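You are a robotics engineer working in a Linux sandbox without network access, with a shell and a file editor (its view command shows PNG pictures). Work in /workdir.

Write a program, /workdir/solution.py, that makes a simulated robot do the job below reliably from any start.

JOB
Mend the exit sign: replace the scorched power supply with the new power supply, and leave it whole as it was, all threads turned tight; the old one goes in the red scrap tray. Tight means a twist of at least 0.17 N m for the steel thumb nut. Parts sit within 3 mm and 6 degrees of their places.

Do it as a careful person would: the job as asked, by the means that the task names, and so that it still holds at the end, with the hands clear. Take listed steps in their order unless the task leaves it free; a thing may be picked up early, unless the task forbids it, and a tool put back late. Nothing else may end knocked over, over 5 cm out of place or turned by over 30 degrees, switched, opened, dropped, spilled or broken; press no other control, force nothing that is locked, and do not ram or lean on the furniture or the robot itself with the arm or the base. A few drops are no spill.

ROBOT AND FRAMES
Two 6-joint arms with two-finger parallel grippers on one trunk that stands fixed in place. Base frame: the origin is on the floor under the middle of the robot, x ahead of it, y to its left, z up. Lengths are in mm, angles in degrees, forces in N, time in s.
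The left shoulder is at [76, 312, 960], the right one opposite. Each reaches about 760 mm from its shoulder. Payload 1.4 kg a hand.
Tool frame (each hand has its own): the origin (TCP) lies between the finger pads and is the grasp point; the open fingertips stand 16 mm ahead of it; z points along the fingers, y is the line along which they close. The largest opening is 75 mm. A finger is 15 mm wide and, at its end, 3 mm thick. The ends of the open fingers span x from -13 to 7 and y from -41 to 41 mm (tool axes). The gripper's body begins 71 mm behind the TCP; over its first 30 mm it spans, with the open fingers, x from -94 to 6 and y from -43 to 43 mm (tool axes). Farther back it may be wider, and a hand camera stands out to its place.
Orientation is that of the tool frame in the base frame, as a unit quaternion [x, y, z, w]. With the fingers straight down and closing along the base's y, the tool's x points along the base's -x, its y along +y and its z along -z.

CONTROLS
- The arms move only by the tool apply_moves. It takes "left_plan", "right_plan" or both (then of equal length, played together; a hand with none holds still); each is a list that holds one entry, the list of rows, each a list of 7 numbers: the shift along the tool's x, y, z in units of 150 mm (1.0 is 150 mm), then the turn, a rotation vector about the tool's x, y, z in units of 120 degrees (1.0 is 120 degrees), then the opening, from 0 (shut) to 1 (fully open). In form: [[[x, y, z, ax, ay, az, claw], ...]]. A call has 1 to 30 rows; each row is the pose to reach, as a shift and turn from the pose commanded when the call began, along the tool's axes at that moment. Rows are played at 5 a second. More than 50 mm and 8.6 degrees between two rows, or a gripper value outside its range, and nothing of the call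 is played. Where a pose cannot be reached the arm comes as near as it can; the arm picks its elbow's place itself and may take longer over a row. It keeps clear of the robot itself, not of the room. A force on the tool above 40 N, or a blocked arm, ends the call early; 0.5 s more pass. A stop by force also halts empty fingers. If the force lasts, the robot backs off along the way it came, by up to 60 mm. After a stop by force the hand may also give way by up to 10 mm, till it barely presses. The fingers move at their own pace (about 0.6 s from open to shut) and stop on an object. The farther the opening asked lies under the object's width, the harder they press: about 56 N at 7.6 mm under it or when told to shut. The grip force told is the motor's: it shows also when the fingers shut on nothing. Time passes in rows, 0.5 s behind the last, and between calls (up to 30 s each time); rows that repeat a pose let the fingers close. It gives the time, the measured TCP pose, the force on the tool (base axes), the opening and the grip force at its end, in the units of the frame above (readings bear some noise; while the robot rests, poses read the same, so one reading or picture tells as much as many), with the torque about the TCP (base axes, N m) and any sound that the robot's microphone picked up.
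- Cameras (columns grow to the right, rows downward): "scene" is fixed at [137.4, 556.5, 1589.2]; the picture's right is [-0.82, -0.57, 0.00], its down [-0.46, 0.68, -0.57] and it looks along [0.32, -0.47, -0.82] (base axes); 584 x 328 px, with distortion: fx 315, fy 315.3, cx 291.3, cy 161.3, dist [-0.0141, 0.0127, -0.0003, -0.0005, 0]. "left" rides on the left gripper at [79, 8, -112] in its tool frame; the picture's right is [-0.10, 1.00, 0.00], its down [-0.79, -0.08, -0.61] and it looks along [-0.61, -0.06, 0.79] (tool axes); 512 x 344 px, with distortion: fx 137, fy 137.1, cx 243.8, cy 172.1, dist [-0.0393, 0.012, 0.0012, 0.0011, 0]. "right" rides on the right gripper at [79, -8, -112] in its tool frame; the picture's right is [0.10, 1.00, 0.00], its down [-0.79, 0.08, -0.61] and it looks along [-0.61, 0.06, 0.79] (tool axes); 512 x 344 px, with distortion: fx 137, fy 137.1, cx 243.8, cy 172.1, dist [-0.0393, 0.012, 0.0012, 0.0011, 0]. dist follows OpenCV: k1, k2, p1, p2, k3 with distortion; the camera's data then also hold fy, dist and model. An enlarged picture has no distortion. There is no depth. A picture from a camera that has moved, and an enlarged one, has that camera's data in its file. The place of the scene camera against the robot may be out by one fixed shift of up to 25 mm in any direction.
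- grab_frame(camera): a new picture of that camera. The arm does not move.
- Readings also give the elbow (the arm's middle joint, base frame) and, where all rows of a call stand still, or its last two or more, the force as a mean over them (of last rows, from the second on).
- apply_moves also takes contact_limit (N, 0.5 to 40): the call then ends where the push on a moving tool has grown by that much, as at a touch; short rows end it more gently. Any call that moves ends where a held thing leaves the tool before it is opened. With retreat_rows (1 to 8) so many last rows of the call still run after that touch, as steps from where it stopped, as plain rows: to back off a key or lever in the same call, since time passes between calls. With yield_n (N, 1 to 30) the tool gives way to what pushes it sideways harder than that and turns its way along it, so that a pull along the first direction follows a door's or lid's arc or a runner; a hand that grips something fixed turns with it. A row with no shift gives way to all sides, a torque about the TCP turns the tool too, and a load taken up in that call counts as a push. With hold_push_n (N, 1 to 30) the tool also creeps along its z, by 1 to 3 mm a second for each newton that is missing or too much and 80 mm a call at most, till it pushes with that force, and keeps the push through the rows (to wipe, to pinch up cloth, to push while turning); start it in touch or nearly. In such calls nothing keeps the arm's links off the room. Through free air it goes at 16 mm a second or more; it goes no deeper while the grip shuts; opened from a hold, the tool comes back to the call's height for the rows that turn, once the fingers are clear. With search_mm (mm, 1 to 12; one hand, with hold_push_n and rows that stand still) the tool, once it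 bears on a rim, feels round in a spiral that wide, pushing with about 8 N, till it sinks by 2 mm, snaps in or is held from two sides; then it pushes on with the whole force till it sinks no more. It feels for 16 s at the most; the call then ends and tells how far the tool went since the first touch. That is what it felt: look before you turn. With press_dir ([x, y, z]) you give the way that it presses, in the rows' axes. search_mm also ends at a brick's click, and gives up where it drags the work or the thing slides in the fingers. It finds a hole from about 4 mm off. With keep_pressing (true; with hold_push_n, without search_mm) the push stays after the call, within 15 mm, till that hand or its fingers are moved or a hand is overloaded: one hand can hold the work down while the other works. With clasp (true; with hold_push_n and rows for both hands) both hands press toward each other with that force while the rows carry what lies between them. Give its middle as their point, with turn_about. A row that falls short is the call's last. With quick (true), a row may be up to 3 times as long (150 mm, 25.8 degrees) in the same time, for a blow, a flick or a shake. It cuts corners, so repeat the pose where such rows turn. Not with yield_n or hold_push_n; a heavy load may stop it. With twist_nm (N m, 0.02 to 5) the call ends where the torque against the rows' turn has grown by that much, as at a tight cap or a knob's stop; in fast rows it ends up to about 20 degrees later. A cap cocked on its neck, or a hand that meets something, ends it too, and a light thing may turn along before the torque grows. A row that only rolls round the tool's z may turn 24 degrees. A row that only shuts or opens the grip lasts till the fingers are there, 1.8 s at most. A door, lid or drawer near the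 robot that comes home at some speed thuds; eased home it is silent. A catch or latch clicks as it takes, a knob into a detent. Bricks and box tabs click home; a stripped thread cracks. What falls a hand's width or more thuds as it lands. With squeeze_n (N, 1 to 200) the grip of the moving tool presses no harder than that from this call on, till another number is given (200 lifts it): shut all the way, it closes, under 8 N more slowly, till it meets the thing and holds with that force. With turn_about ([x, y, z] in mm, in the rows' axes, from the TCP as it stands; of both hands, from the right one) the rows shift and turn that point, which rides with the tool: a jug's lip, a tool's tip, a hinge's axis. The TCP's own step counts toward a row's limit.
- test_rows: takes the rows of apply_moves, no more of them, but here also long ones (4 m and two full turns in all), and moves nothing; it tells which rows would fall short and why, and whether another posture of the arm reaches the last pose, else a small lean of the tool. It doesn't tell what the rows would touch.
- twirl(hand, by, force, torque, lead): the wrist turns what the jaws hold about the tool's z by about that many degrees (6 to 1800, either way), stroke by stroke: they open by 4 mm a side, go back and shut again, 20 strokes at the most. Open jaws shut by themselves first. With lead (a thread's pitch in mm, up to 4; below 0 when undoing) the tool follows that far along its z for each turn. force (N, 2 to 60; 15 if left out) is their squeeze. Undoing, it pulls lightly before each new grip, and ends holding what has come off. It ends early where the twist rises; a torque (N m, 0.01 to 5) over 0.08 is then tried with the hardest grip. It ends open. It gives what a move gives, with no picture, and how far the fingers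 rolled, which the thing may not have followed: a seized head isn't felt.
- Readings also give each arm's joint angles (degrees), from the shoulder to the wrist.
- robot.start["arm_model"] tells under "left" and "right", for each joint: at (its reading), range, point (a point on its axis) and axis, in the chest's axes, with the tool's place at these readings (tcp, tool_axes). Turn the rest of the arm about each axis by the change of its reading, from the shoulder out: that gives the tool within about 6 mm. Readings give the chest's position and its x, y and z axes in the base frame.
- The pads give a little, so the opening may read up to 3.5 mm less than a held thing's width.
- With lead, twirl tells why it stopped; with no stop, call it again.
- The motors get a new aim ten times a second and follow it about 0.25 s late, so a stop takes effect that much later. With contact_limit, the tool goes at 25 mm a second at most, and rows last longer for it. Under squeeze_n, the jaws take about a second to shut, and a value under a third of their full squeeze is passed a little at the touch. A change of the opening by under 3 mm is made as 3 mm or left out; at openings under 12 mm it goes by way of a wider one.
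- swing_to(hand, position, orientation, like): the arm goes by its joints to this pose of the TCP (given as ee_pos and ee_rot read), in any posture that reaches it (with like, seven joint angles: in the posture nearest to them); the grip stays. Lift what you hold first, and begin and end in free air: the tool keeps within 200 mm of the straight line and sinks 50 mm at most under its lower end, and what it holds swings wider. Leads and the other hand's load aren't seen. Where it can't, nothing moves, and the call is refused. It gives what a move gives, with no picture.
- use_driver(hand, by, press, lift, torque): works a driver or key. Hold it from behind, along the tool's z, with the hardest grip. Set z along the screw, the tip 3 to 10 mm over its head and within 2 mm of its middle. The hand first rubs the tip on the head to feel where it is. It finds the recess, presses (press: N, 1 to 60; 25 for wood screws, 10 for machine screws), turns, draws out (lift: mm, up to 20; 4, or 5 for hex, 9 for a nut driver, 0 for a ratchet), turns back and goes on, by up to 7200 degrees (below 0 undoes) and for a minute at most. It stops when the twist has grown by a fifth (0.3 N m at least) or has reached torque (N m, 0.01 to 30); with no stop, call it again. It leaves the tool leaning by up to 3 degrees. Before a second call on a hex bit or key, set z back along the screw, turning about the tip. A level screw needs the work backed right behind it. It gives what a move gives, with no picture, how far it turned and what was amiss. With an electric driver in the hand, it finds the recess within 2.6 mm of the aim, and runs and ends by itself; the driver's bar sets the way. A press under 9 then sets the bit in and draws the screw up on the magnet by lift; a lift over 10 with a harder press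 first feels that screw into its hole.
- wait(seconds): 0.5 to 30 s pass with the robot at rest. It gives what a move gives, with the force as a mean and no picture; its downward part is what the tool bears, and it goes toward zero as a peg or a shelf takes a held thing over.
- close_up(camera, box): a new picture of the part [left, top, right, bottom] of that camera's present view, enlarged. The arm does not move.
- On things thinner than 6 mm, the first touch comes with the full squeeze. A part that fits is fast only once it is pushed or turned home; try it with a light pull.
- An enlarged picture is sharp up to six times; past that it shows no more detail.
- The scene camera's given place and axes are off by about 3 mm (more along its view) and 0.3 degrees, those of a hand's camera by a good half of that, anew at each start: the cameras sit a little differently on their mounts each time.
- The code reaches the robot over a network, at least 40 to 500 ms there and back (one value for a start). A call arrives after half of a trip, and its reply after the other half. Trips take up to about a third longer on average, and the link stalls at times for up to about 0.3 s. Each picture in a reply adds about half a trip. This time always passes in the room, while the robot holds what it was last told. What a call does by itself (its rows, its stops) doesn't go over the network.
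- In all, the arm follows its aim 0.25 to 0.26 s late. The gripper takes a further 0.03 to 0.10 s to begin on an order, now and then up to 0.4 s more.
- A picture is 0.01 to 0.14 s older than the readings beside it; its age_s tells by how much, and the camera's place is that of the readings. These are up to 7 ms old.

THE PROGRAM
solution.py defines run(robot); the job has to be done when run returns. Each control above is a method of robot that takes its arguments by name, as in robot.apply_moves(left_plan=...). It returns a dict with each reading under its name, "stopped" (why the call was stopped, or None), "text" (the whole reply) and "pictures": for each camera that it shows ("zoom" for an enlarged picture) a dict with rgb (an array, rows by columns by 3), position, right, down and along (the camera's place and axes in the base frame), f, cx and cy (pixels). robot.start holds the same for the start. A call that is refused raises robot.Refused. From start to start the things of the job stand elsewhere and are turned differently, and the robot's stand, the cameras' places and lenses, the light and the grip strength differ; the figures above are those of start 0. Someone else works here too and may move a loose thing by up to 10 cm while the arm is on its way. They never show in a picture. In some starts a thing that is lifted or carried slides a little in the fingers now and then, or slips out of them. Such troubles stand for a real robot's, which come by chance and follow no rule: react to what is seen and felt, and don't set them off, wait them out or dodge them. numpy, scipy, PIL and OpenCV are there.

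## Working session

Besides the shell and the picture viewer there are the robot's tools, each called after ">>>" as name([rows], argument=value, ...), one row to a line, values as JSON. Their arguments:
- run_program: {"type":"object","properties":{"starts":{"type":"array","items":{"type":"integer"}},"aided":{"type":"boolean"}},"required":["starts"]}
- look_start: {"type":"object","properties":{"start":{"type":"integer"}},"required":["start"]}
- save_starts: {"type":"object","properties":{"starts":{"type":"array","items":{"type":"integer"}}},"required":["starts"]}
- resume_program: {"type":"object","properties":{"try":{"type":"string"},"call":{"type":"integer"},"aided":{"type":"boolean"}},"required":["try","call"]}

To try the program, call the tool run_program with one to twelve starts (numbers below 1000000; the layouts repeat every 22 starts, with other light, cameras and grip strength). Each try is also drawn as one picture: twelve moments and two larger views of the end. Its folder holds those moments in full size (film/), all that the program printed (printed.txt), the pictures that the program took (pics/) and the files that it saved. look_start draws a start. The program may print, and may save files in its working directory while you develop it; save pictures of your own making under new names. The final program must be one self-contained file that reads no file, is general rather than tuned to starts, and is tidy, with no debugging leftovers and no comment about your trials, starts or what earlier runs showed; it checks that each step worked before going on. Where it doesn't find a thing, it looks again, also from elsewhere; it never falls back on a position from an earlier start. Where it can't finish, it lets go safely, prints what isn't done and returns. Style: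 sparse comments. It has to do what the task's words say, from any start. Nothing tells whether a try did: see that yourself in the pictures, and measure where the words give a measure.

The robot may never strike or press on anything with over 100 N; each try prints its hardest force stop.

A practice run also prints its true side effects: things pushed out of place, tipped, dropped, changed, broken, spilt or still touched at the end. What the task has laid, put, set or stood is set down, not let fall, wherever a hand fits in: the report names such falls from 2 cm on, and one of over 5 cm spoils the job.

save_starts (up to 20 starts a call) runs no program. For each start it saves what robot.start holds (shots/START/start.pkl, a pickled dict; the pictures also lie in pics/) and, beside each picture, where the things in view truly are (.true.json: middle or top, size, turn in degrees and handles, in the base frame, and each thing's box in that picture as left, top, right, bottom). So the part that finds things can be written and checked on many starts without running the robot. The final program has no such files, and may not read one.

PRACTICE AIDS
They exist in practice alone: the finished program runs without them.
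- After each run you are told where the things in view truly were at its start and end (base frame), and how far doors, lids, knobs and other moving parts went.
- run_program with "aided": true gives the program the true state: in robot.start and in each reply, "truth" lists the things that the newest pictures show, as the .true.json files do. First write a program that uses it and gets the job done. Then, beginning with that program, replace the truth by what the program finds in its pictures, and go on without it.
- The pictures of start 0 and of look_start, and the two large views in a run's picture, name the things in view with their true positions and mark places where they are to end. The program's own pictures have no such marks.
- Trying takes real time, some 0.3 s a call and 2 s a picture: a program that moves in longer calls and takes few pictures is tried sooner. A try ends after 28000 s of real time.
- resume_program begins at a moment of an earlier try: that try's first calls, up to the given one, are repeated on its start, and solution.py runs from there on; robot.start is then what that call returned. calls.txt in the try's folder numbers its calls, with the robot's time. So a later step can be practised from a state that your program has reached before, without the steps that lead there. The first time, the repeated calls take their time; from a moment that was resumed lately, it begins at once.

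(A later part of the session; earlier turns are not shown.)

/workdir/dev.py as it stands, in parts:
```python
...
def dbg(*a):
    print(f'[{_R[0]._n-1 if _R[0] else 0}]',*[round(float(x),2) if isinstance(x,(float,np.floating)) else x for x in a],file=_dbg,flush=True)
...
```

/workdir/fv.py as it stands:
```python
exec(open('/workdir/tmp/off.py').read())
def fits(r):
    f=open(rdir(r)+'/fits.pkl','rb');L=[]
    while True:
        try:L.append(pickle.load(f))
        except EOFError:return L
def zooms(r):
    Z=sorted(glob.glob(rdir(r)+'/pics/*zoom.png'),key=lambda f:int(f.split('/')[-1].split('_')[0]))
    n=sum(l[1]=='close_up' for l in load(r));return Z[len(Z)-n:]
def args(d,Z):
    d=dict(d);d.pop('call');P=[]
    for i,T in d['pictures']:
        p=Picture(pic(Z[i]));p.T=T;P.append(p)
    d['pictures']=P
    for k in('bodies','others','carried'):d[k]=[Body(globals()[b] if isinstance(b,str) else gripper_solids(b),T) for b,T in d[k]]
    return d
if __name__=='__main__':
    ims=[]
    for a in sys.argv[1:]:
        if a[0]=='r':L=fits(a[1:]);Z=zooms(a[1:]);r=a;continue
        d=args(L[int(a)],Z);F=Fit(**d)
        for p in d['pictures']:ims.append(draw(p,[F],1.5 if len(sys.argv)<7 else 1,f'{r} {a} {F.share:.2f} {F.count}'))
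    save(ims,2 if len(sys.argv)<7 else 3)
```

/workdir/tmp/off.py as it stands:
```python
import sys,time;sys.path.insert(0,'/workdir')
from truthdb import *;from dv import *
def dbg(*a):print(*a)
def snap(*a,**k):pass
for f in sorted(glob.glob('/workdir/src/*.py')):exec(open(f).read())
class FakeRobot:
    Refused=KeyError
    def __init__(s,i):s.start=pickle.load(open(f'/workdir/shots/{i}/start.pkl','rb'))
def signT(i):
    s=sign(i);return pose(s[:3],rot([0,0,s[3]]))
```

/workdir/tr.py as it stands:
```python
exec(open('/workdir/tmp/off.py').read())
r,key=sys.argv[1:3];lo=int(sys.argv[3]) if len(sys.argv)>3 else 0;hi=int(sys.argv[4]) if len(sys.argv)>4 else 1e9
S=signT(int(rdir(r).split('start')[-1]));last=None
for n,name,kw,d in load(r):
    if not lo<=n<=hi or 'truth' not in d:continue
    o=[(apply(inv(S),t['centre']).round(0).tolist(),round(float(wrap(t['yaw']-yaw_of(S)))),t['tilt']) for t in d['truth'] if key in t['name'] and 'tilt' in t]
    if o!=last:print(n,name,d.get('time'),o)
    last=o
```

>>> resume_program(try="018_start3", call=359, aided=true)

```text
start 3: the program ran to its end; ended at 1085 s after 170 calls; force stops 0; side effects: none; picture: runs/019_start3/film.png
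truly, at the start (base frame, mm): green sign hood middle [484.0, 106.0, 790.0], turned -83.0 degrees; black end clamp middle [470.0, 233.0, 793.0], turned -83.0 degrees; black end clamp middle [499.0, -21.0, 793.0], turned 97.0 degrees; new power supply middle [465.0, 407.0, 758.0], turned 77.0 degrees; steel thumb nut middle [469.0, 239.0, 821.0], turned -83.0 degrees; steel thumb nut middle [500.0, -27.0, 821.0], turned -83.0 degrees; scrap tray top [601.0, -185.0, 750.0], turned -77.0 degrees; blue plug lead middle [315.0, 522.0, 749.0]; blue barrel plug middle [405.0, 499.0, 753.0], turned -83.0 degrees; red plug lead middle [302.0, 636.0, 749.0]; blue barrel plug middle [397.0, 565.0, 753.0], turned -83.0 degrees; red barrel plug middle [392.0, 613.0, 753.0], turned -83.0 degrees; red barrel plug middle [384.0, 679.0, 753.0], turned -83.0 degrees; red scrap tray middle [601.0, -185.0, 761.0], turned -77.0 degrees
truly, at the end (base frame, mm): green sign hood middle [485.0, 106.0, 790.0], turned -83.0 degrees; black end clamp middle [469.0, 233.0, 793.0], turned -83.0 degrees; black end clamp middle [499.0, -22.0, 793.0], turned 97.0 degrees; new power supply middle [484.0, 106.0, 779.0], turned -83.0 degrees; steel thumb nut middle [495.0, -145.0, 754.0], turned 84.0 degrees; scorched power supply middle [586.0, -189.0, 762.0], turned -92.0 degrees; scrap tray top [601.0, -186.0, 750.0], turned -76.0 degrees; exit sign leaflet middle [633.0, 208.0, 895.0], turned -84.0 degrees; blue barrel plug middle [405.0, 499.0, 753.0], turned -83.0 degrees; blue plug lead middle [315.0, 522.0, 749.0]; blue barrel plug middle [397.0, 565.0, 753.0], turned -83.0 degrees; red scrap tray middle [601.0, -186.0, 761.0], turned -76.0 degrees; red barrel plug middle [392.0, 613.0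, 753.0], turned -83.0 degrees; red plug lead middle [302.0, 636.0, 749.0]
Nut1 the thumb nut is not to be seen
```

```bash
cd /workdir; cat > d.sh <<'EOF'
#!/bin/bash
d=$(ls -d /workdir/runs/${1:-*}* | tail -1); echo $d
grep -v "stroke 2\| look 0.[789]\| look 1\|fit[0-9]* [a-z ]* \(0.[89]\|1.0\)\|cpu\| reach " $d/dbg.txt | sed 's/ t [0-9.]* p .* F / F /; s/  */ /g' | cut -c1-${2:-190}
EOF
chmod +x d.sh; ./d.sh
```

```text
/workdir/runs/019_start3
[359] plan end clamp 0.13 2 [('right', array([-3., -0., 39.]), 20, array([134., -0.]), 180, 90)]
[362] fit1 end clamp 0.08 9 [-12.94 -5.06 0.05 0. 0. 0.3 ]
[362] TROUBLE the end clamp is not where it was
[368] plan end clamp 0.52 2 [('right', array([-3., -0., 39.]), 20, array([134., -0.]), 180, 90)]
[378] CKPT over2
[381] align end clamp [ -1.08 1.76 -56.92 0.44 0.25 -0.19] 0.92 [([-235.1, -67.1, 21.0], -1, 0), ([128.7, -0.9, 104.0], -180, 0)]
[384] fit28 end clamp 0.78 86 [ 0.04 0.05 0.08 0.08 0.17 -0. ]
[384] align end clamp [ -0.12 -0.31 -52.01 0.28 0.02 0.14] -3.99 [([-235.1, -67.1, 21.0], -1, 0), ([128.8, 0.1, 99.0], -180, 0)]
[387] align end clamp [ -0.78 0.57 -55.21 0.28 0.2 -0.19] -0.79 [([-235.1, -67.1, 21.0], -1, 0), ([128.8, 0.1, 102.0], -180, 0)]
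[390] align end clamp [ -1.43 3. -63.87 0.04 0.1 -0.2 ] 7.87 [([-235.1, -67.1, 21.0], -1, 0), ([128.7, -0.9, 111.0], -180, 0)]
[393] align end clamp [ -0.26 0.83 -62.87 -0.47 -0.27 0.11] 6.87 [([-235.1, -67.1, 21.0], -1, 0), ([128.0, 1.2, 110.0], -180, 1)]
[396] align end clamp [ 0.08 -0.91 -64.19 -0.99 -0.23 -0.04] 8.19 [([-235.1, -67.1, 21.0], -1, 0), ([127.2, 3.3, 111.0], -180, 1)]
[398] dipped [-0.12 -2.15 56.02 -0.53 -0.06 -0.1 ] F [-1.6, -0.6, 4.1] T [-0.02, 0.01, -0.01] w 41.4 29.3 
[398] TROUBLE the end clamp does not go into its seat
[398] plan end clamp 0.0 2 [('right', array([-6., 0., 39.]), 20, array([134., -0.]), 180, 90)]
[401] CKPT over2
[404] align end clamp [ -2.04 2.03 -57.09 0.57 0.4 0.12] 1.09 [([-235.1, -67.1, 21.0], -1, 0), ([129.7, -1.0, 104.0], -180, 1)]
[407] align end clamp [ -0.65 -0.07 -58.47 0. -0.02 -0.27] 2.47 [([-235.1, -67.1, 21.0], -1, 0), ([128.0, 1.2, 105.0], -180, 0)]
[410] fit52 end clamp 0.79 87 [ 0.03 0.02 -0.02 0.08 -0.02 0.04]
[410] align end clamp [ -0.15 -0.87 -57.64 -0.23 -0.11 -0.01] 1.64 [([-235.1, -67.1, 21.0], -1, 0), ([128.0, 1.2, 104.0], -180, 0)]
[413] align end clamp [ -0.14 0.46 -56.41 0.13 -0.31 0.15] 0.41 [([-235.1, -67.1, 21.0], -1, 0), ([127.8, 0.2, 103.0], -180, 0)]
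[416] align end clamp [ -2.62 2.21 -60. 0.43 0.48 0.02] 4.0 [([-235.1, -67.1, 21.0], -1, 0), ([129.7, -1.0, 107.0], -180, 0)]
[419] align end clamp [ -0.31 -1.06 -59.74 -0.2 -0.25 0.03] 3.74 [([-235.1, -67.1, 21.0], -1, 0), ([128.1, 2.2, 107.0], -180, 0)]
[421] dipped [ 0.75 -0.95 53.43 -0.75 0.03 -0.02] F [-1.8, -0.3, 0.5] T [-0.04, -0.02, 0.02] w 41.4 29.5 
[422] down [ 0.71 -1.16 -0.67 -0.11 -0.16 -0.18] F [0.8, -0.2, 3.3] T [0.02, 0.11, -0.01] w 41.4 29.4 
[425] seated [ 0.61 -0.82 -0.52 -0.12 -0.18 -0.14] [([-235.1, -67.1, 21.0], -1, 0), ([128.8, 0.1, 47.0], -180, 0)]
[425] CKPT afterClamp1
[425] plan end clamp 0.07 2 [('left', array([-3., -0., 39.]), 20, array([-134., 0.]), 0, -90)]
[430] fit66 look 0.68 101 left [1.34 1.36 0.78 0.29 0.22 0.29] [ 0.89 0.18 -0.05 0.01 0.01 0.13]
[436] CKPT over1
[439] align end clamp [ -1.72 2.99 -58.57 0.29 -0.33 0.48] 2.57 [([-126.2, -3.0, 106.0], -1, 0), ([128.8, 0.1, 47.0], -180, 0)]
[442] align end clamp [ 0.2 1.79 -56.69 0.14 -0.62 -0.44] 0.69 [([-128.0, -1.8, 104.0], 0, 0), ([128.8, 0.1, 47.0], -180, 0)]
[445] align end clamp [ 0.18 1.74 -56.68 0.12 -0.61 -0.22] 0.68 [([-128.0, -1.8, 104.0], 0, 0), ([128.8, 0.1, 47.0], -180, 0)]
[448] align end clamp [ 0.17 1.68 -56.65 0.02 -0.6 -0.22] 0.65 [([-128.0, -1.8, 104.0], 0, 0), ([128.8, 0.1, 47.0], -180, 0)]
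[451] align end clamp [ 0.23 -0.6 -54.71 -0.53 -0.65 0.1 ] -1.29 [([-128.9, -0.7, 102.0], -1, 1), ([128.8, 0.1, 47.0], -180, 0)]
[454] align end clamp [ 0.25 1.9 -58.26 0.1 -0.36 0. ] 2.26 [([-128.0, -1.8, 105.0], -1, 0), ([128.8, 0.1, 47.0], -180, 0)]
[456] dipped [-2.32 5.34 55.96 0.45 0.6 0.11] F [-0.8, -0.1, 2.6] T [-0.02, 0.06, 0.01] w 41.6 28.9 
[456] TROUBLE the end clamp does not go into its seat
[456] plan end clamp 0.0 2 [('left', array([-3., -0., 37.]), 21, array([-134., 0.]), 0, -90)]
[459] CKPT over1
[462] align end clamp [ 0.84 2.95 -58.63 0.22 -0.06 -0.34] 2.63 [([-129.1, -2.7, 106.0], 0, 1), ([128.8, 0.1, 47.0], -180, 0)]
[465] align end clamp [ -0.82 -0.48 -56.23 -0.52 0.26 0.42] 0.23 [([-127.8, 0.2, 103.0], -1, 1), ([128.8, 0.1, 47.0], -180, 0)]
[468] align end clamp [ 0.7 2.44 -57.74 0.53 -0.2 -0.05] 1.74 [([-129.1, -2.7, 105.0], -1, 1), ([128.8, 0.1, 47.0], -180, 0)]
[471] align end clamp [ -0.45 -0.41 -57.84 0.13 0.01 0.19] 1.84 [([-127.8, 0.2, 105.0], -1, 1), ([128.8, 0.1, 47.0], -180, 0)]
[474] align end clamp [ 0.76 0.03 -57.77 0.21 -0.38 0.03] 1.77 [([-128.8, 0.3, 105.0], -1, 0), ([128.8, 0.1, 47.0], -180, 0)]
[477] align end clamp [ -0.09 0.06 -58.04 0.27 -0.1 -0.21] 2.04 [([-127.8, 0.2, 105.0], 0, 1), ([128.8, 0.1, 47.0], -180, 0)]
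[478] dipped [ 0.06 0.09 50.85 -0.84 0.21 0.51] F [-0.6, -0.8, 0.6] T [0.0, 0.0, 0.02] w 41.6 29.1 
[479] down [ 0.3 -0.76 -0.4 0.01 0.12 -0.14] F [0.3, 0.3, 3.3] T [0.04, 0.03, 0.01] w 41.6 30.0 
[482] seated [ 0.15 -0.7 -0.42 0.01 0.02 -0.25] [([-127.9, -0.8, 47.0], 0, 0), ([128.8, 0.1, 47.0], -180, 0)]
[482] CKPT afterClamp0
[482] plan thumb nut 0.0 2 [('right', array([-3., 0., 20.]), 20, array([134., -0.]), 180, 90)]
[493] fit118 thumb nut 0.61 39 [ 0.3 -0. 0.3 -0.03 -1.05 -0. ]
[493] CKPT over4
[496] fit121 thumb nut 0.75 43 [-0.33 -0.03 -0.16 -0.06 0.1 -0. ]
[496] align thumb nut [ -0.13 2.35 -17.87 0.41 0.16 -0.08] 2.67 [([-217.5, -9.7, 8.0], -107, 0), ([133.7, -1.5, 93.0], -16, 1)]
[499] fit124 thumb nut 0.68 40 [-1.01 -0.06 -0.68 0.02 0.37 0.01]
[499] align thumb nut [ 0.92 -0.53 -15.34 -0.1 -0.14 0.17] 0.14 [([-217.5, -9.7, 8.0], -107, 0), ([133.9, 0.5, 91.0], -16, 1)]
[502] fit127 thumb nut 0.61 36 [-0.24 -0.04 -0.09 0.01 0.04 0. ]
[502] align thumb nut [ -1.01 1.11 -21.37 -0.08 0.13 0.14] 6.17 [([-217.5, -9.7, 8.0], -107, 0), ([135.9, 0.3, 98.0], -16, 1)]
[505] fit130 thumb nut 0.61 38 [-0.31 -0.02 -0.25 0.02 0.13 0. ]
[505] align thumb nut [ 0.25 -0.8 -21.66 -0.8 -0.45 -0.23] 6.46 [([-217.5, -9.7, 8.0], -107, 0), ([135.1, 2.4, 98.0], -16, 1)]
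[508] fit133 thumb nut 0.64 40 [-0.44 -0.02 -0.22 -0.03 0.27 0. ]
[508] align thumb nut [ 0.1 0.66 -21.98 -0.42 -0.62 -0.04] 6.78 [([-217.5, -9.7, 8.0], -107, 0), ([136.0, 1.3, 99.0], -16, 1)]
[511] fit136 thumb nut 0.67 38 [ 0.03 0.02 0.01 -0. -0.01 -0. ]
[511] align thumb nut [ 0.29 -2.06 -21.7 -1.01 -0.64 0.09] 6.5 [([-217.5, -9.7, 8.0], -107, 0), ([135.4, 4.4, 98.0], -16, 2)]
[513] dipped [ 0.19 -0.3 13.16 -0.33 0.24 0.2 ] F [-2.2, -1.3, 0.7] T [0.03, 0.0, 0.0] w 22.7 25.9 
[514] down [-0.36 -0.32 12.22 0.22 0.4 0.01] F [0.8, -0.3, 7.0] T [0.0, 0.07, 0.01] w 22.7 25.5 
[517] fit138 thumb nut 0.09 7 [-0.44 0.16 0.02 -0. 0. 0. ]
[517] TROUBLE the thumb nut is not where it was
[524] fit141 find thumb nut 0.48 31 [250.15 -19.02 -0.03 -0.01 0. 89.07] [0.48]
[525] fit142 find thumb nut 0.5 37 [249.71 -19.21 -0.09 -0.01 0.01 41.4 ] [0.5]
[526] fit143 find thumb nut 0.0 0 [122.05 132.91 0.03 -0. 0. 27.77] [0.0]
[527] fit144 find thumb nut 0.03 4 [119.6 164.8 0.02 -0. 0. 97.23] [0.03]
[528] fit145 find thumb nut 0.0 0 [-503.41 -116.36 0. 0. 0. 153.34] [0.0]
[529] fit146 find thumb nut 0.46 23 [-538.45 -146.27 -0.06 -0.01 0. 159.07] [0.46]
[529] Nut1 the thumb nut is not to be seen
```

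```bash
cd /workdir && python3 tr.py 19 nut 508 520; python3 tr.py 18 nut 20 115 | cut -c1-90 | awk 'NR%2==0' ; grep "stroke 2" runs/018_start3/dbg.txt | tr '\n' ';'; python3 fv.py r19 136 138 141 142 118
```

```text
508 close_up None [([-218.0, -10.0, 8.0], -107, 0), ([136.0, 1.0, 99.0], -16, 1)]
509 apply_moves 1063.3 [([-218.0, -10.0, 8.0], -107, 0), ([135.0, 4.0, 98.0], -16, 2)]
512 apply_moves 1065.9 [([-218.0, -10.0, 8.0], -107, 0), ([136.0, 3.0, 99.0], -16, 1)]
513 apply_moves 1068.8 [([-218.0, -10.0, 8.0], -107, 0), ([136.0, 0.0, 91.0], -20, 1)]
514 apply_moves 1070.4 [([-218.0, -10.0, 8.0], -107, 0), ([136.0, 0.0, 91.0], -21, 1)]
515 apply_moves 1072.0 [([-218.0, -10.0, 8.0], -107, 0), ([251.0, -18.0, 8.0], 167, 180)]
27 apply_moves 42.5 [([-134.0, -0.0, 75.0], 146, 0), ([134.0, 0.0, 75.0], 0, 0)]
32 apply_moves 53.9 [([-134.0, -0.0, 75.0], 146, 0), ([134.0, 0.0, 75.0], 0, 0)]
36 apply_moves 63.3 [([-134.0, -0.0, 76.0], -76, 0), ([134.0, 0.0, 75.0], 0, 0)]
45 apply_moves 92.3 [([-134.0, -0.0, 76.0], -148, 0), ([134.0, 0.0, 75.0], 0, 0)]
53 apply_moves 111.3 [([-134.0, -0.0, 77.0], 1, 0), ([134.0, 0.0, 75.0], 0, 0)]
59 apply_moves 128.1 [([-134.0, -0.0, 77.0], 148, 0), ([134.0, 0.0, 75.0], 0, 0)]
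63 apply_moves 141.9 [([-134.0, -0.0, 78.0], -69, 0), ([134.0, 0.0, 75.0], 0, 0)]
75 apply_moves 174.6 [([-134.0, -0.0, 78.0], -134, 0), ([134.0, 0.0, 75.0], 0, 0)]
80 apply_moves 185.6 [([-134.0, -0.0, 78.0], -134, 0), ([134.0, 0.0, 75.0], 0, 0)]
83 apply_moves 193.7 [([-134.0, -0.0, 79.0], 13, 0), ([134.0, 0.0, 75.0], 0, 0)]
88 apply_moves 209.1 [([-134.0, -0.0, 79.0], 151, 0), ([134.0, 0.0, 75.0], 0, 0)]
93 apply_moves 223.9 [([-134.0, -0.0, 80.0], -65, 0), ([134.0, 0.0, 75.0], 0, 0)]
104 apply_moves 251.0 [([-134.0, -0.0, 80.0], 84, 0), ([134.0, 0.0, 75.0], 0, 0)]
106 apply_moves 257.9 [([-134.0, -0.0, 80.0], -124, 0), ([134.0, 0.0, 75.0], 0, 0)]
112 apply_moves 274.4 [([-134.0, -1.0, 89.0], 14, 0), ([134.0, 0.0, 75.0], 0, 0)]
114 apply_moves 298.0 [([-214.0, -9.0, 21.0], -107, 1), ([134.0, 0.0, 75.0], 0, 0)]
[28] stroke 22.6 86.67 1.03;[34] stroke 22.4 87.95 0.91;[40] stroke 23.4 88.19 1.41;[46] stroke 23.8 89.07 0.93;[52] stroke 23.5 89.17 1.03;[58] stroke 22.6 88.8 1.02;[64] stroke 23.4 89.83 1.36;[70] stroke 23.8 89.78 0.98;[76] stroke 23.4 90.58 1.36;[82] stroke 22.6 90.85 1.02;[88] stroke 22.6 91.61 1.06;[94] stroke 23.7 92.27 1.27;[100] stroke 23.8 93.03 0.81;[106] stroke 22.4 93.41 1.1;[112] stroke 22.4 93.48 8.25;[132] stroke 23.8 88.61 1.68;[138] stroke 22.6 87.25 0.85;[144] stroke 22.2 89.83 1.03;[150] stroke 22.6 85.9 1.55;[156] stroke 23.4 88.81 1.22;[162] stroke 24.0 86.04 1.18;[168] stroke 23.4 90.74 1.14;[174] stroke 22.6 88.57 1.26;[180] stroke 22.4 91.84 1.47;[186] stroke 22.4 91.69 1.53;[192] stroke 23.4 91.91 0.86;[198] stroke 23.8 93.05 1.52;[204] stroke 23.4 92.85 0.51;[210] stroke 22.2 93.71 0.94;[216] stroke 22.2 94.43 8.28;
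```

View /workdir/tmp/m1.png

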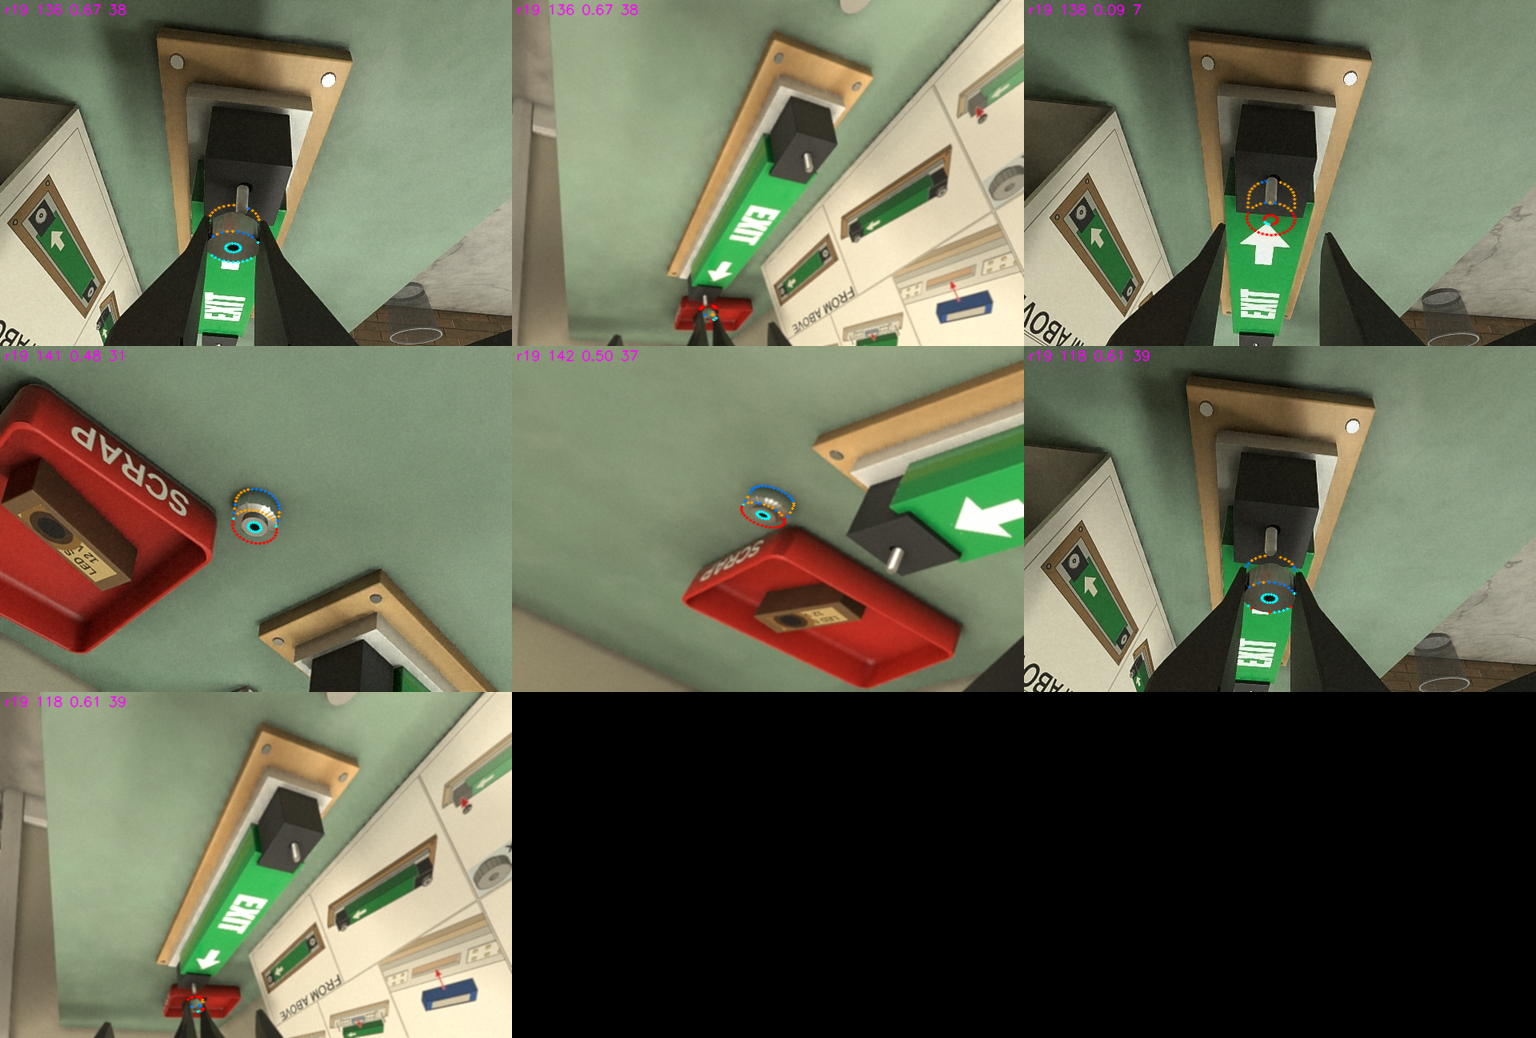

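```bash
cd /workdir && ls && wc -l src/*
```

```text
__pycache__
cal1.py
cal2.py
cal3.py
ck.py
d.sh
dev.py
devlog.py
dv.py
ex1.py
ex2.py
ex3.py
ex4.py
ex5.py
ex6.py
exbase.py
fv.py
known.py
lib0.py
lib1.py
mk.sh
mont.py
mt.py
old
pics
rl.py
runs
shots
solution.py
src
start0
t1.py
tmp
tr.py
truthdb.py
   82 src/a_geom.py
  207 src/b_shapes.py
  176 src/c_vision.py
  264 src/d_arm.py
  201 src/e_bench.py
  124 src/f_plan.py
  230 src/g_job.py
 1284 total
```

```bash
cd /workdir && cat src/a_geom.py src/b_shapes.py
```

```text
"""Mends the exit sign: takes it apart, swaps the power supply and builds it up again."""
import functools
import itertools

import cv2
import numpy as np
from scipy.spatial.transform import Rotation


# ---------------------------------------------------------------- geometry (mm, degrees)

def rot(v):
    return cv2.Rodrigues(np.radians(np.asarray(v, float)))[0]


def rotvec(T):
    return Rotation.from_matrix(T[:3, :3]).as_rotvec(degrees=True)


def pose(p=(0, 0, 0), R=None):
    T = np.eye(4)
    T[:3, 3] = p
    if R is not None:
        T[:3, :3] = R
    return T


def shift(x=0.0, y=0.0, z=0.0):
    return pose((x, y, z))


def turn(x=0.0, y=0.0, z=0.0):
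    return pose(R=rot((x, y, z)))


def inv(T):
    return np.linalg.inv(T)


def apply(T, points):
    return np.asarray(points, float) @ T[:3, :3].T + T[:3, 3]


def as_pose(v):
    return pose(v[:3], rot(v[3:]))


def as_vector(T):
    return np.r_[T[:3, 3], rotvec(T)]


def wrap(angle, period=360.0):
    return (angle + period / 2) % period - period / 2


def yaw_of(T):
    return bearing(T[:, 0])


def tilt_of(T):
    return np.degrees(np.arccos(np.clip(T[2, 2], -1, 1)))


def level(T):
    return pose(T[:3, 3]) @ turn(z=yaw_of(T))


def gap(A, B):
    """The shift and turn from A to B, in the axes that both are given in."""
    return np.r_[B[:3, 3] - A[:3, 3], rotvec(B[:3, :3] @ A[:3, :3].T)]


def bearing(v):
    return np.degrees(np.arctan2(v[1], v[0]))


def norm(v):
    return np.linalg.norm(v, axis=-1)


def unit(v):
    return v / np.maximum(norm(v), 1e-9)[..., None]


# ---------------------------------------------------------------- shapes

TABLE, WOOD, ALU, GREEN, WHITE, BLACK, STEEL, BLUE, YELLOW, BROWN, RED, FINGER, HOLE, MIRROR, OTHER = range(15)

# How each material looks (log brightness, log red/green, log blue/yellow) and how much that varies.
LOOK, SPREAD = np.hsplit(np.array([
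    [0.0, -0.15, -0.12, 0.35, 0.04, 0.05], [0.0, 0.27, -0.55, 0.4, 0.05, 0.08], [0.25, 0.04, -0.1, 0.4, 0.05, 0.08],
    [-0.45, -0.8, -0.2, 0.5, 0.25, 0.3], [0.65, 0.02, -0.07, 0.2, 0.04, 0.05], [-0.8, 0.04, -0.05, 0.25, 0.05, 0.06],
    [-0.05, 0.04, -0.08, 0.4, 0.04, 0.06], [-0.35, -0.6, 0.75, 0.5, 0.2, 0.15], [0.1, 0.2, -1.3, 0.3, 0.08, 0.35],
    [-0.7, 0.35, -0.55, 0.35, 0.08, 0.12], [-0.7, 1.3, -0.8, 0.4, 0.25, 0.25], [-0.95, 0.05, -0.12, 0.2, 0.06, 0.08],
    [-1.6, 0.0, -0.05, 0.3, 0.2, 0.2], [-0.3, 0.0, -0.1, 2.0, 0.5, 0.5], [0.0, 0.0, -0.1, 2.0, 1.0, 1.0]]), 2)


class Prism:
    """A convex solid between two matching polygons. A surface is twice its material, plus one on top."""

    def __init__(self, bottom, top, material, sides=None, bevel=0.0, traced=True):
        bottom, top = np.array(bottom, float), np.array(top, float)
        n = len(bottom)
        self.corners = V = np.vstack([bottom, top])
        self.surfaces = np.r_[np.full(n + 1, 2 * (material if sides is None else sides)), 2 * material + 1]
        self.bevel, self.traced = bevel, traced
        self.middle = V.mean(0)
        self.radius = norm(V - self.middle).max()
        i = np.arange(n)
        j = (i + 1) % n
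        caps = [np.cross(p - p.mean(0), p[j] - p.mean(0)).sum(0) for p in (bottom, top)]
        normals = unit(np.vstack([np.cross(top[j] - bottom, top - bottom[j])] + caps))
        centres = np.vstack([(bottom + bottom[j] + top + top[j]) / 4, bottom.mean(0), top.mean(0)])
        self.normals = normals * np.sign(((centres - self.middle) * normals).sum(1))[:, None]
        self.offsets = (self.normals * centres).sum(1)
        # Each edge: its two corners and its two faces.
        self.edges = np.vstack([np.c_[i, j, i, np.full(n, n)], np.c_[i + n, j + n, i, np.full(n, n + 1)],
                                np.c_[j, j + n, i, j]])

    def distance(self, points):
        return (points @ self.normals.T - self.offsets).max(-1)

    def hit(self, eye, rays):
        """The unit rays that meet the solid, how far off, and on which surface."""
        to = self.middle - eye
        near = np.flatnonzero(to @ to - (rays @ to) ** 2 <= self.radius ** 2)
        if not len(near):
            return near, near, near
        rate = rays[near] @ self.normals.T
        rate[np.abs(rate) < 1e-9] = 1e-9
        t = (self.offsets - self.normals @ eye) / rate
        entries = np.where(rate < 0, t, -np.inf)
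        enter = entries.max(1)
        met = (enter < np.where(rate > 0, t, np.inf).min(1)) & (enter > 0)
        return near[met], enter[met], self.surfaces[entries[met].argmax(1)]

    def outline(self, eye, spacing):
        """Points on the outline and round the top as seen from eye, the way out at each, and the surface inside."""
        front = self.normals @ eye > self.offsets
        first, second = front[self.edges[:, 2]], front[self.edges[:, 3]]
        e = self.edges[(first != second) | (second & (self.edges[:, 3] == len(front) - 1))]
        a, b = self.corners[e[:, 0]], self.corners[e[:, 1]]
        length = norm(b - a)
        count = np.where(length > 0.5, np.ceil(length / spacing), 0).astype(int)
        k = np.repeat(np.arange(len(e)), count)
        s = (np.arange(len(k)) - np.repeat(np.cumsum(count) - count, count) + 0.5) / count[k]
        points = a[k] + s[:, None] * (b - a)[k]
        inside, beyond = np.where(front[e[k, 3]], e[k, 3:1:-1].T, e[k, 2:].T)
        corner = self.normals[inside] + self.normals[beyond]
        crease = front[beyond, None]
        out = unit(np.cross((b - a)[k], points - eye))
        out *= np.sign((out * np.where(crease, self.normals[beyond], corner)).sum(1))[:, None]
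        rounding = 2 * (out * corner).sum(1) / (corner * corner).sum(1) - 1
        return points - self.bevel * np.where(crease, 0.29 * corner, rounding[:, None] * out), out, self.surfaces[inside]


class Body:
    def __init__(self, solids, T=None):
        self.solids, self.T = solids, np.eye(4) if T is None else T

    def moved(self, D):
        return Body(self.solids, D @ self.T)

    def corners(self):
        return apply(self.T, np.vstack([solid.corners for solid in self.solids]))

    def cloud(self, spacing=9.0):
        """The corners, and points along the lines between them."""
        chords = [pair for solid in self.solids for pair in itertools.combinations(solid.corners, 2)]
        points = np.vstack([np.linspace(a, b, int(norm(b - a) / spacing) + 2) for a, b in chords])
        thinned = points[np.unique(np.round(points / spacing), axis=0, return_index=True)[1]]
        return np.vstack([self.corners(), apply(self.T, thinned)])

    def distance(self, points):
        points = apply(inv(self.T), points)
        return np.min([solid.distance(points) for solid in self.solids], 0)


def slab(polygon, z0, z1, material, **kw):
    return Prism([(x, y, z0) for x, y in polygon], [(x, y, z1) for x, y in polygon], material, **kw)


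def box(x0, x1, y0, y1, z0, z1, material, **kw):
    return slab([(x0, y0), (x1, y0), (x1, y1), (x0, y1)], z0, z1, material, **kw)


def disc(x, y, r, z0, z1, material, count=12, **kw):
    a = np.arange(count) * 2 * np.pi / count
    r = r / np.cos(np.pi / count)
    return slab(np.c_[x + r * np.cos(a), y + r * np.sin(a)], z0, z1, material, **kw)


# The sign's frame: on the bench under the middle of the hood, x along the arrow, y away from the robot.
STUD_X, STUD_TOP, DECK, POCKET, RIB_TOP = 134.0, 82.0, 26.0, 20.6, 33.5
HOOD_HEIGHT, CLAMP_HEIGHT, NUT_HEIGHT, SUPPLY_HEIGHT = 36.1, 40.8, 15.0, 24.0
TRAY_FLOOR = 4.0

BENCH = [box(-1500, 1500, -205, 110, -20, 0, TABLE, traced=False)]
BOARD = ([box(-175, 175, -50, 50, -0.2, 12.2, WOOD, bevel=1.9), box(-155, 155, -34, 34, 12.2, DECK, ALU, bevel=1.0),
          box(-38, 38, -13, 13, DECK, DECK + 0.05, OTHER, traced=False)]
         + [disc(x, y, 3.3, 12.2, 12.7, STEEL) for x in (-165, 165) for y in (-40, 40)]
         + [solid for s in (-1, 1) for solid in (
             disc(s * STUD_X, 0, 2.8, DECK, STUD_TOP, MIRROR),
             box(s * 99, s * 111, -24, 24, DECK, RIB_TOP, ALU, traced=False),
             box(s * 47, s * 97, -15, 15, DECK, DECK + 1.8, WHITE))]
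         + [box(x - 2.5, x + 2.5, y - 2.5, y + 2.5, DECK + 1.8, DECK + 2.1, YELLOW)
            for x in (-88, -72, -56, 56, 72, 88) for y in (-8, 8)])
HOOD = ([box(-115, 115, -27.9, 27.9, 0, HOOD_HEIGHT, GREEN, bevel=0.8),
         slab([(68, -18.9), (93.6, 0), (68, 18.9)], HOOD_HEIGHT, HOOD_HEIGHT + 0.1, WHITE)]
        + [box(*stroke, HOOD_HEIGHT, HOOD_HEIGHT + 0.1, WHITE) for stroke in (
            (42.9, 69, -6.7, 6.7), (-62.5, -55.1, -18.1, 18.1), (-56, -48, 11.6, 18.1), (-56, -48, -18.1, -11.6),
            (-56, -49, -2.8, 3.6), (-25.2, -17.8, -18.1, 18.1), (-15.4, -0.5, 11.6, 18.1), (-11.7, -4.3, -18.1, 12))]
        + [box(-46, -27, -18.1, 18.1, HOOD_HEIGHT, HOOD_HEIGHT + 0.1, OTHER, traced=False)])
CLAMP = [box(-17, 17.8, -21, 21, 0, CLAMP_HEIGHT, BLACK, bevel=0.7),
         box(16, 28.8, -21, 21, HOOD_HEIGHT + 0.3, CLAMP_HEIGHT, BLACK, bevel=0.7),
         disc(0, 0, 3.6, CLAMP_HEIGHT, CLAMP_HEIGHT + 0.05, HOLE, count=16)]
NUT = [disc(0, 0, 12.1, 0, NUT_HEIGHT, STEEL, count=32, sides=MIRROR),
       disc(0, 0, 3.4, NUT_HEIGHT, NUT_HEIGHT + 0.05, HOLE, count=16)]
SUPPLY = [box(-36.8, 36.8, -12, 12, 0, SUPPLY_HEIGHT, BLUE, bevel=1.2),
          box(-28, 28, -8.5, 8.5, SUPPLY_HEIGHT, SUPPLY_HEIGHT + 0.1, WHITE)]
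SCORCHED = [box(-36.8, 36.8, -12, 12, 0, SUPPLY_HEIGHT, BROWN, bevel=1.2)]
TRAY_RIM = np.array([(75, -51), (75, 51), (68, 58), (-68, 58), (-75, 51), (-75, -51), (-68, -58), (68, -58)])
TRAY_RINGS = np.array([np.c_[TRAY_RIM - inset * np.sign(TRAY_RIM), np.full(8, z)] for inset, z in ((5, 0), (8, 0), (0, 29.5), (3, 29.5))])
TRAY = [slab(TRAY_RINGS[1, :, :2], 0, TRAY_FLOOR, RED, traced=False)] + [
    Prism(*TRAY_RINGS[[[0, 0, 1, 1], [2, 2, 3, 3]], [k, k - 1, k - 1, k]], RED) for k in range(8)]

# Cross-sections of a finger in the tool frame: z, front x, back x, inner y, outer y.
FINGER_SECTIONS = [(16, 2.5, -0.8, 0, 1.5), (14.5, 6, -5.4, 0, 3.0), (11, 6, -9.3, 0, 3.3), (-5, 6, -21.4, -0.1, 6.3),
                   (-9, 6, -26.2, 0.5, 6.5), (-25, 6, -40.5, 1.4, 12.8), (-45, 6, -64.4, 4.4, 21.3),
                   (-52, 6, -94, 3, 26), (-71, 6, -94, 3, 27)]


@functools.lru_cache(maxsize=64)
def gripper_solids(width):
    solids = [box(-94, 6, -50, 50, -101, -68, FINGER, traced=False),
              disc(-44, 0, 30, -200, -101, FINGER, count=8, traced=False),
              box(64, 108, -28, 28, -144, -98, FINGER, traced=False)]
    for side in (-1, 1):
        cuts = [[(x, side * (width / 2 + y), z) for x, y in ((front, inner), (front, outer), (back, outer), (back, inner))]
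                for z, front, back, inner, outer in FINGER_SECTIONS]
        solids += [Prism(a, b, FINGER, traced=a[0][2] > -40) for a, b in zip(cuts, cuts[1:])]
    return solids


def gripper_points(width):
    return Body(gripper_solids(width)).cloud()


FINGERS_DOWN = pose(R=[[0, -1, 0], [-1, 0, 0], [0, 0, -1]])


def hand(point, yaw, pitch, lean=0.0):
    """The tool's pose with the middle of its pads at the point. At yaw 0 the camera is on the robot's side."""
    return pose(point) @ turn(z=yaw) @ turn(y=lean) @ FINGERS_DOWN @ turn(y=-pitch) @ shift(z=-10)


class Part(Body):
    """A loose thing. It is gripped across its y axis, at a height and at one of some places along its x axis.
    rim is the height at which it first meets the sign on its way home."""

    def __init__(self, name, solids, home, material, grip_height=0.0, width=0.0, grip_places=(0,), rim=0.0):
        self.arm, self.found = None, True
        super().__init__(solids, home)
        self.name, self.home, self.material, self.width, self.rim = name, home, material, width, rim
        self.grip_height, self.grip_places = grip_height, grip_places
        self.opening = min(width + 22, 75.0)
        self.points = Body(solids).cloud()
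        self.height = self.points[:, 2].max()

    @property
    def T(self):
        return self.arm.tool @ self.place if self.arm else self.place

    @T.setter
    def T(self, T):
        self.place = inv(self.arm.tool) @ T if self.arm else T

    def give_to(self, arm):
        T, self.arm = self.T, arm
        self.T = T

    def over_home(self, T):
        return norm(T[:2, 3] - self.home[:2, 3]) < 5 and tilt_of(T) < 12

    def is_home(self):
        off = gap(self.home, self.T)
        turned = tilt_of(self.T) if self.solids is NUT else norm(off[3:])
        return self.found and not self.arm and norm(off[:3]) < 2.0 and turned < 4.5
```

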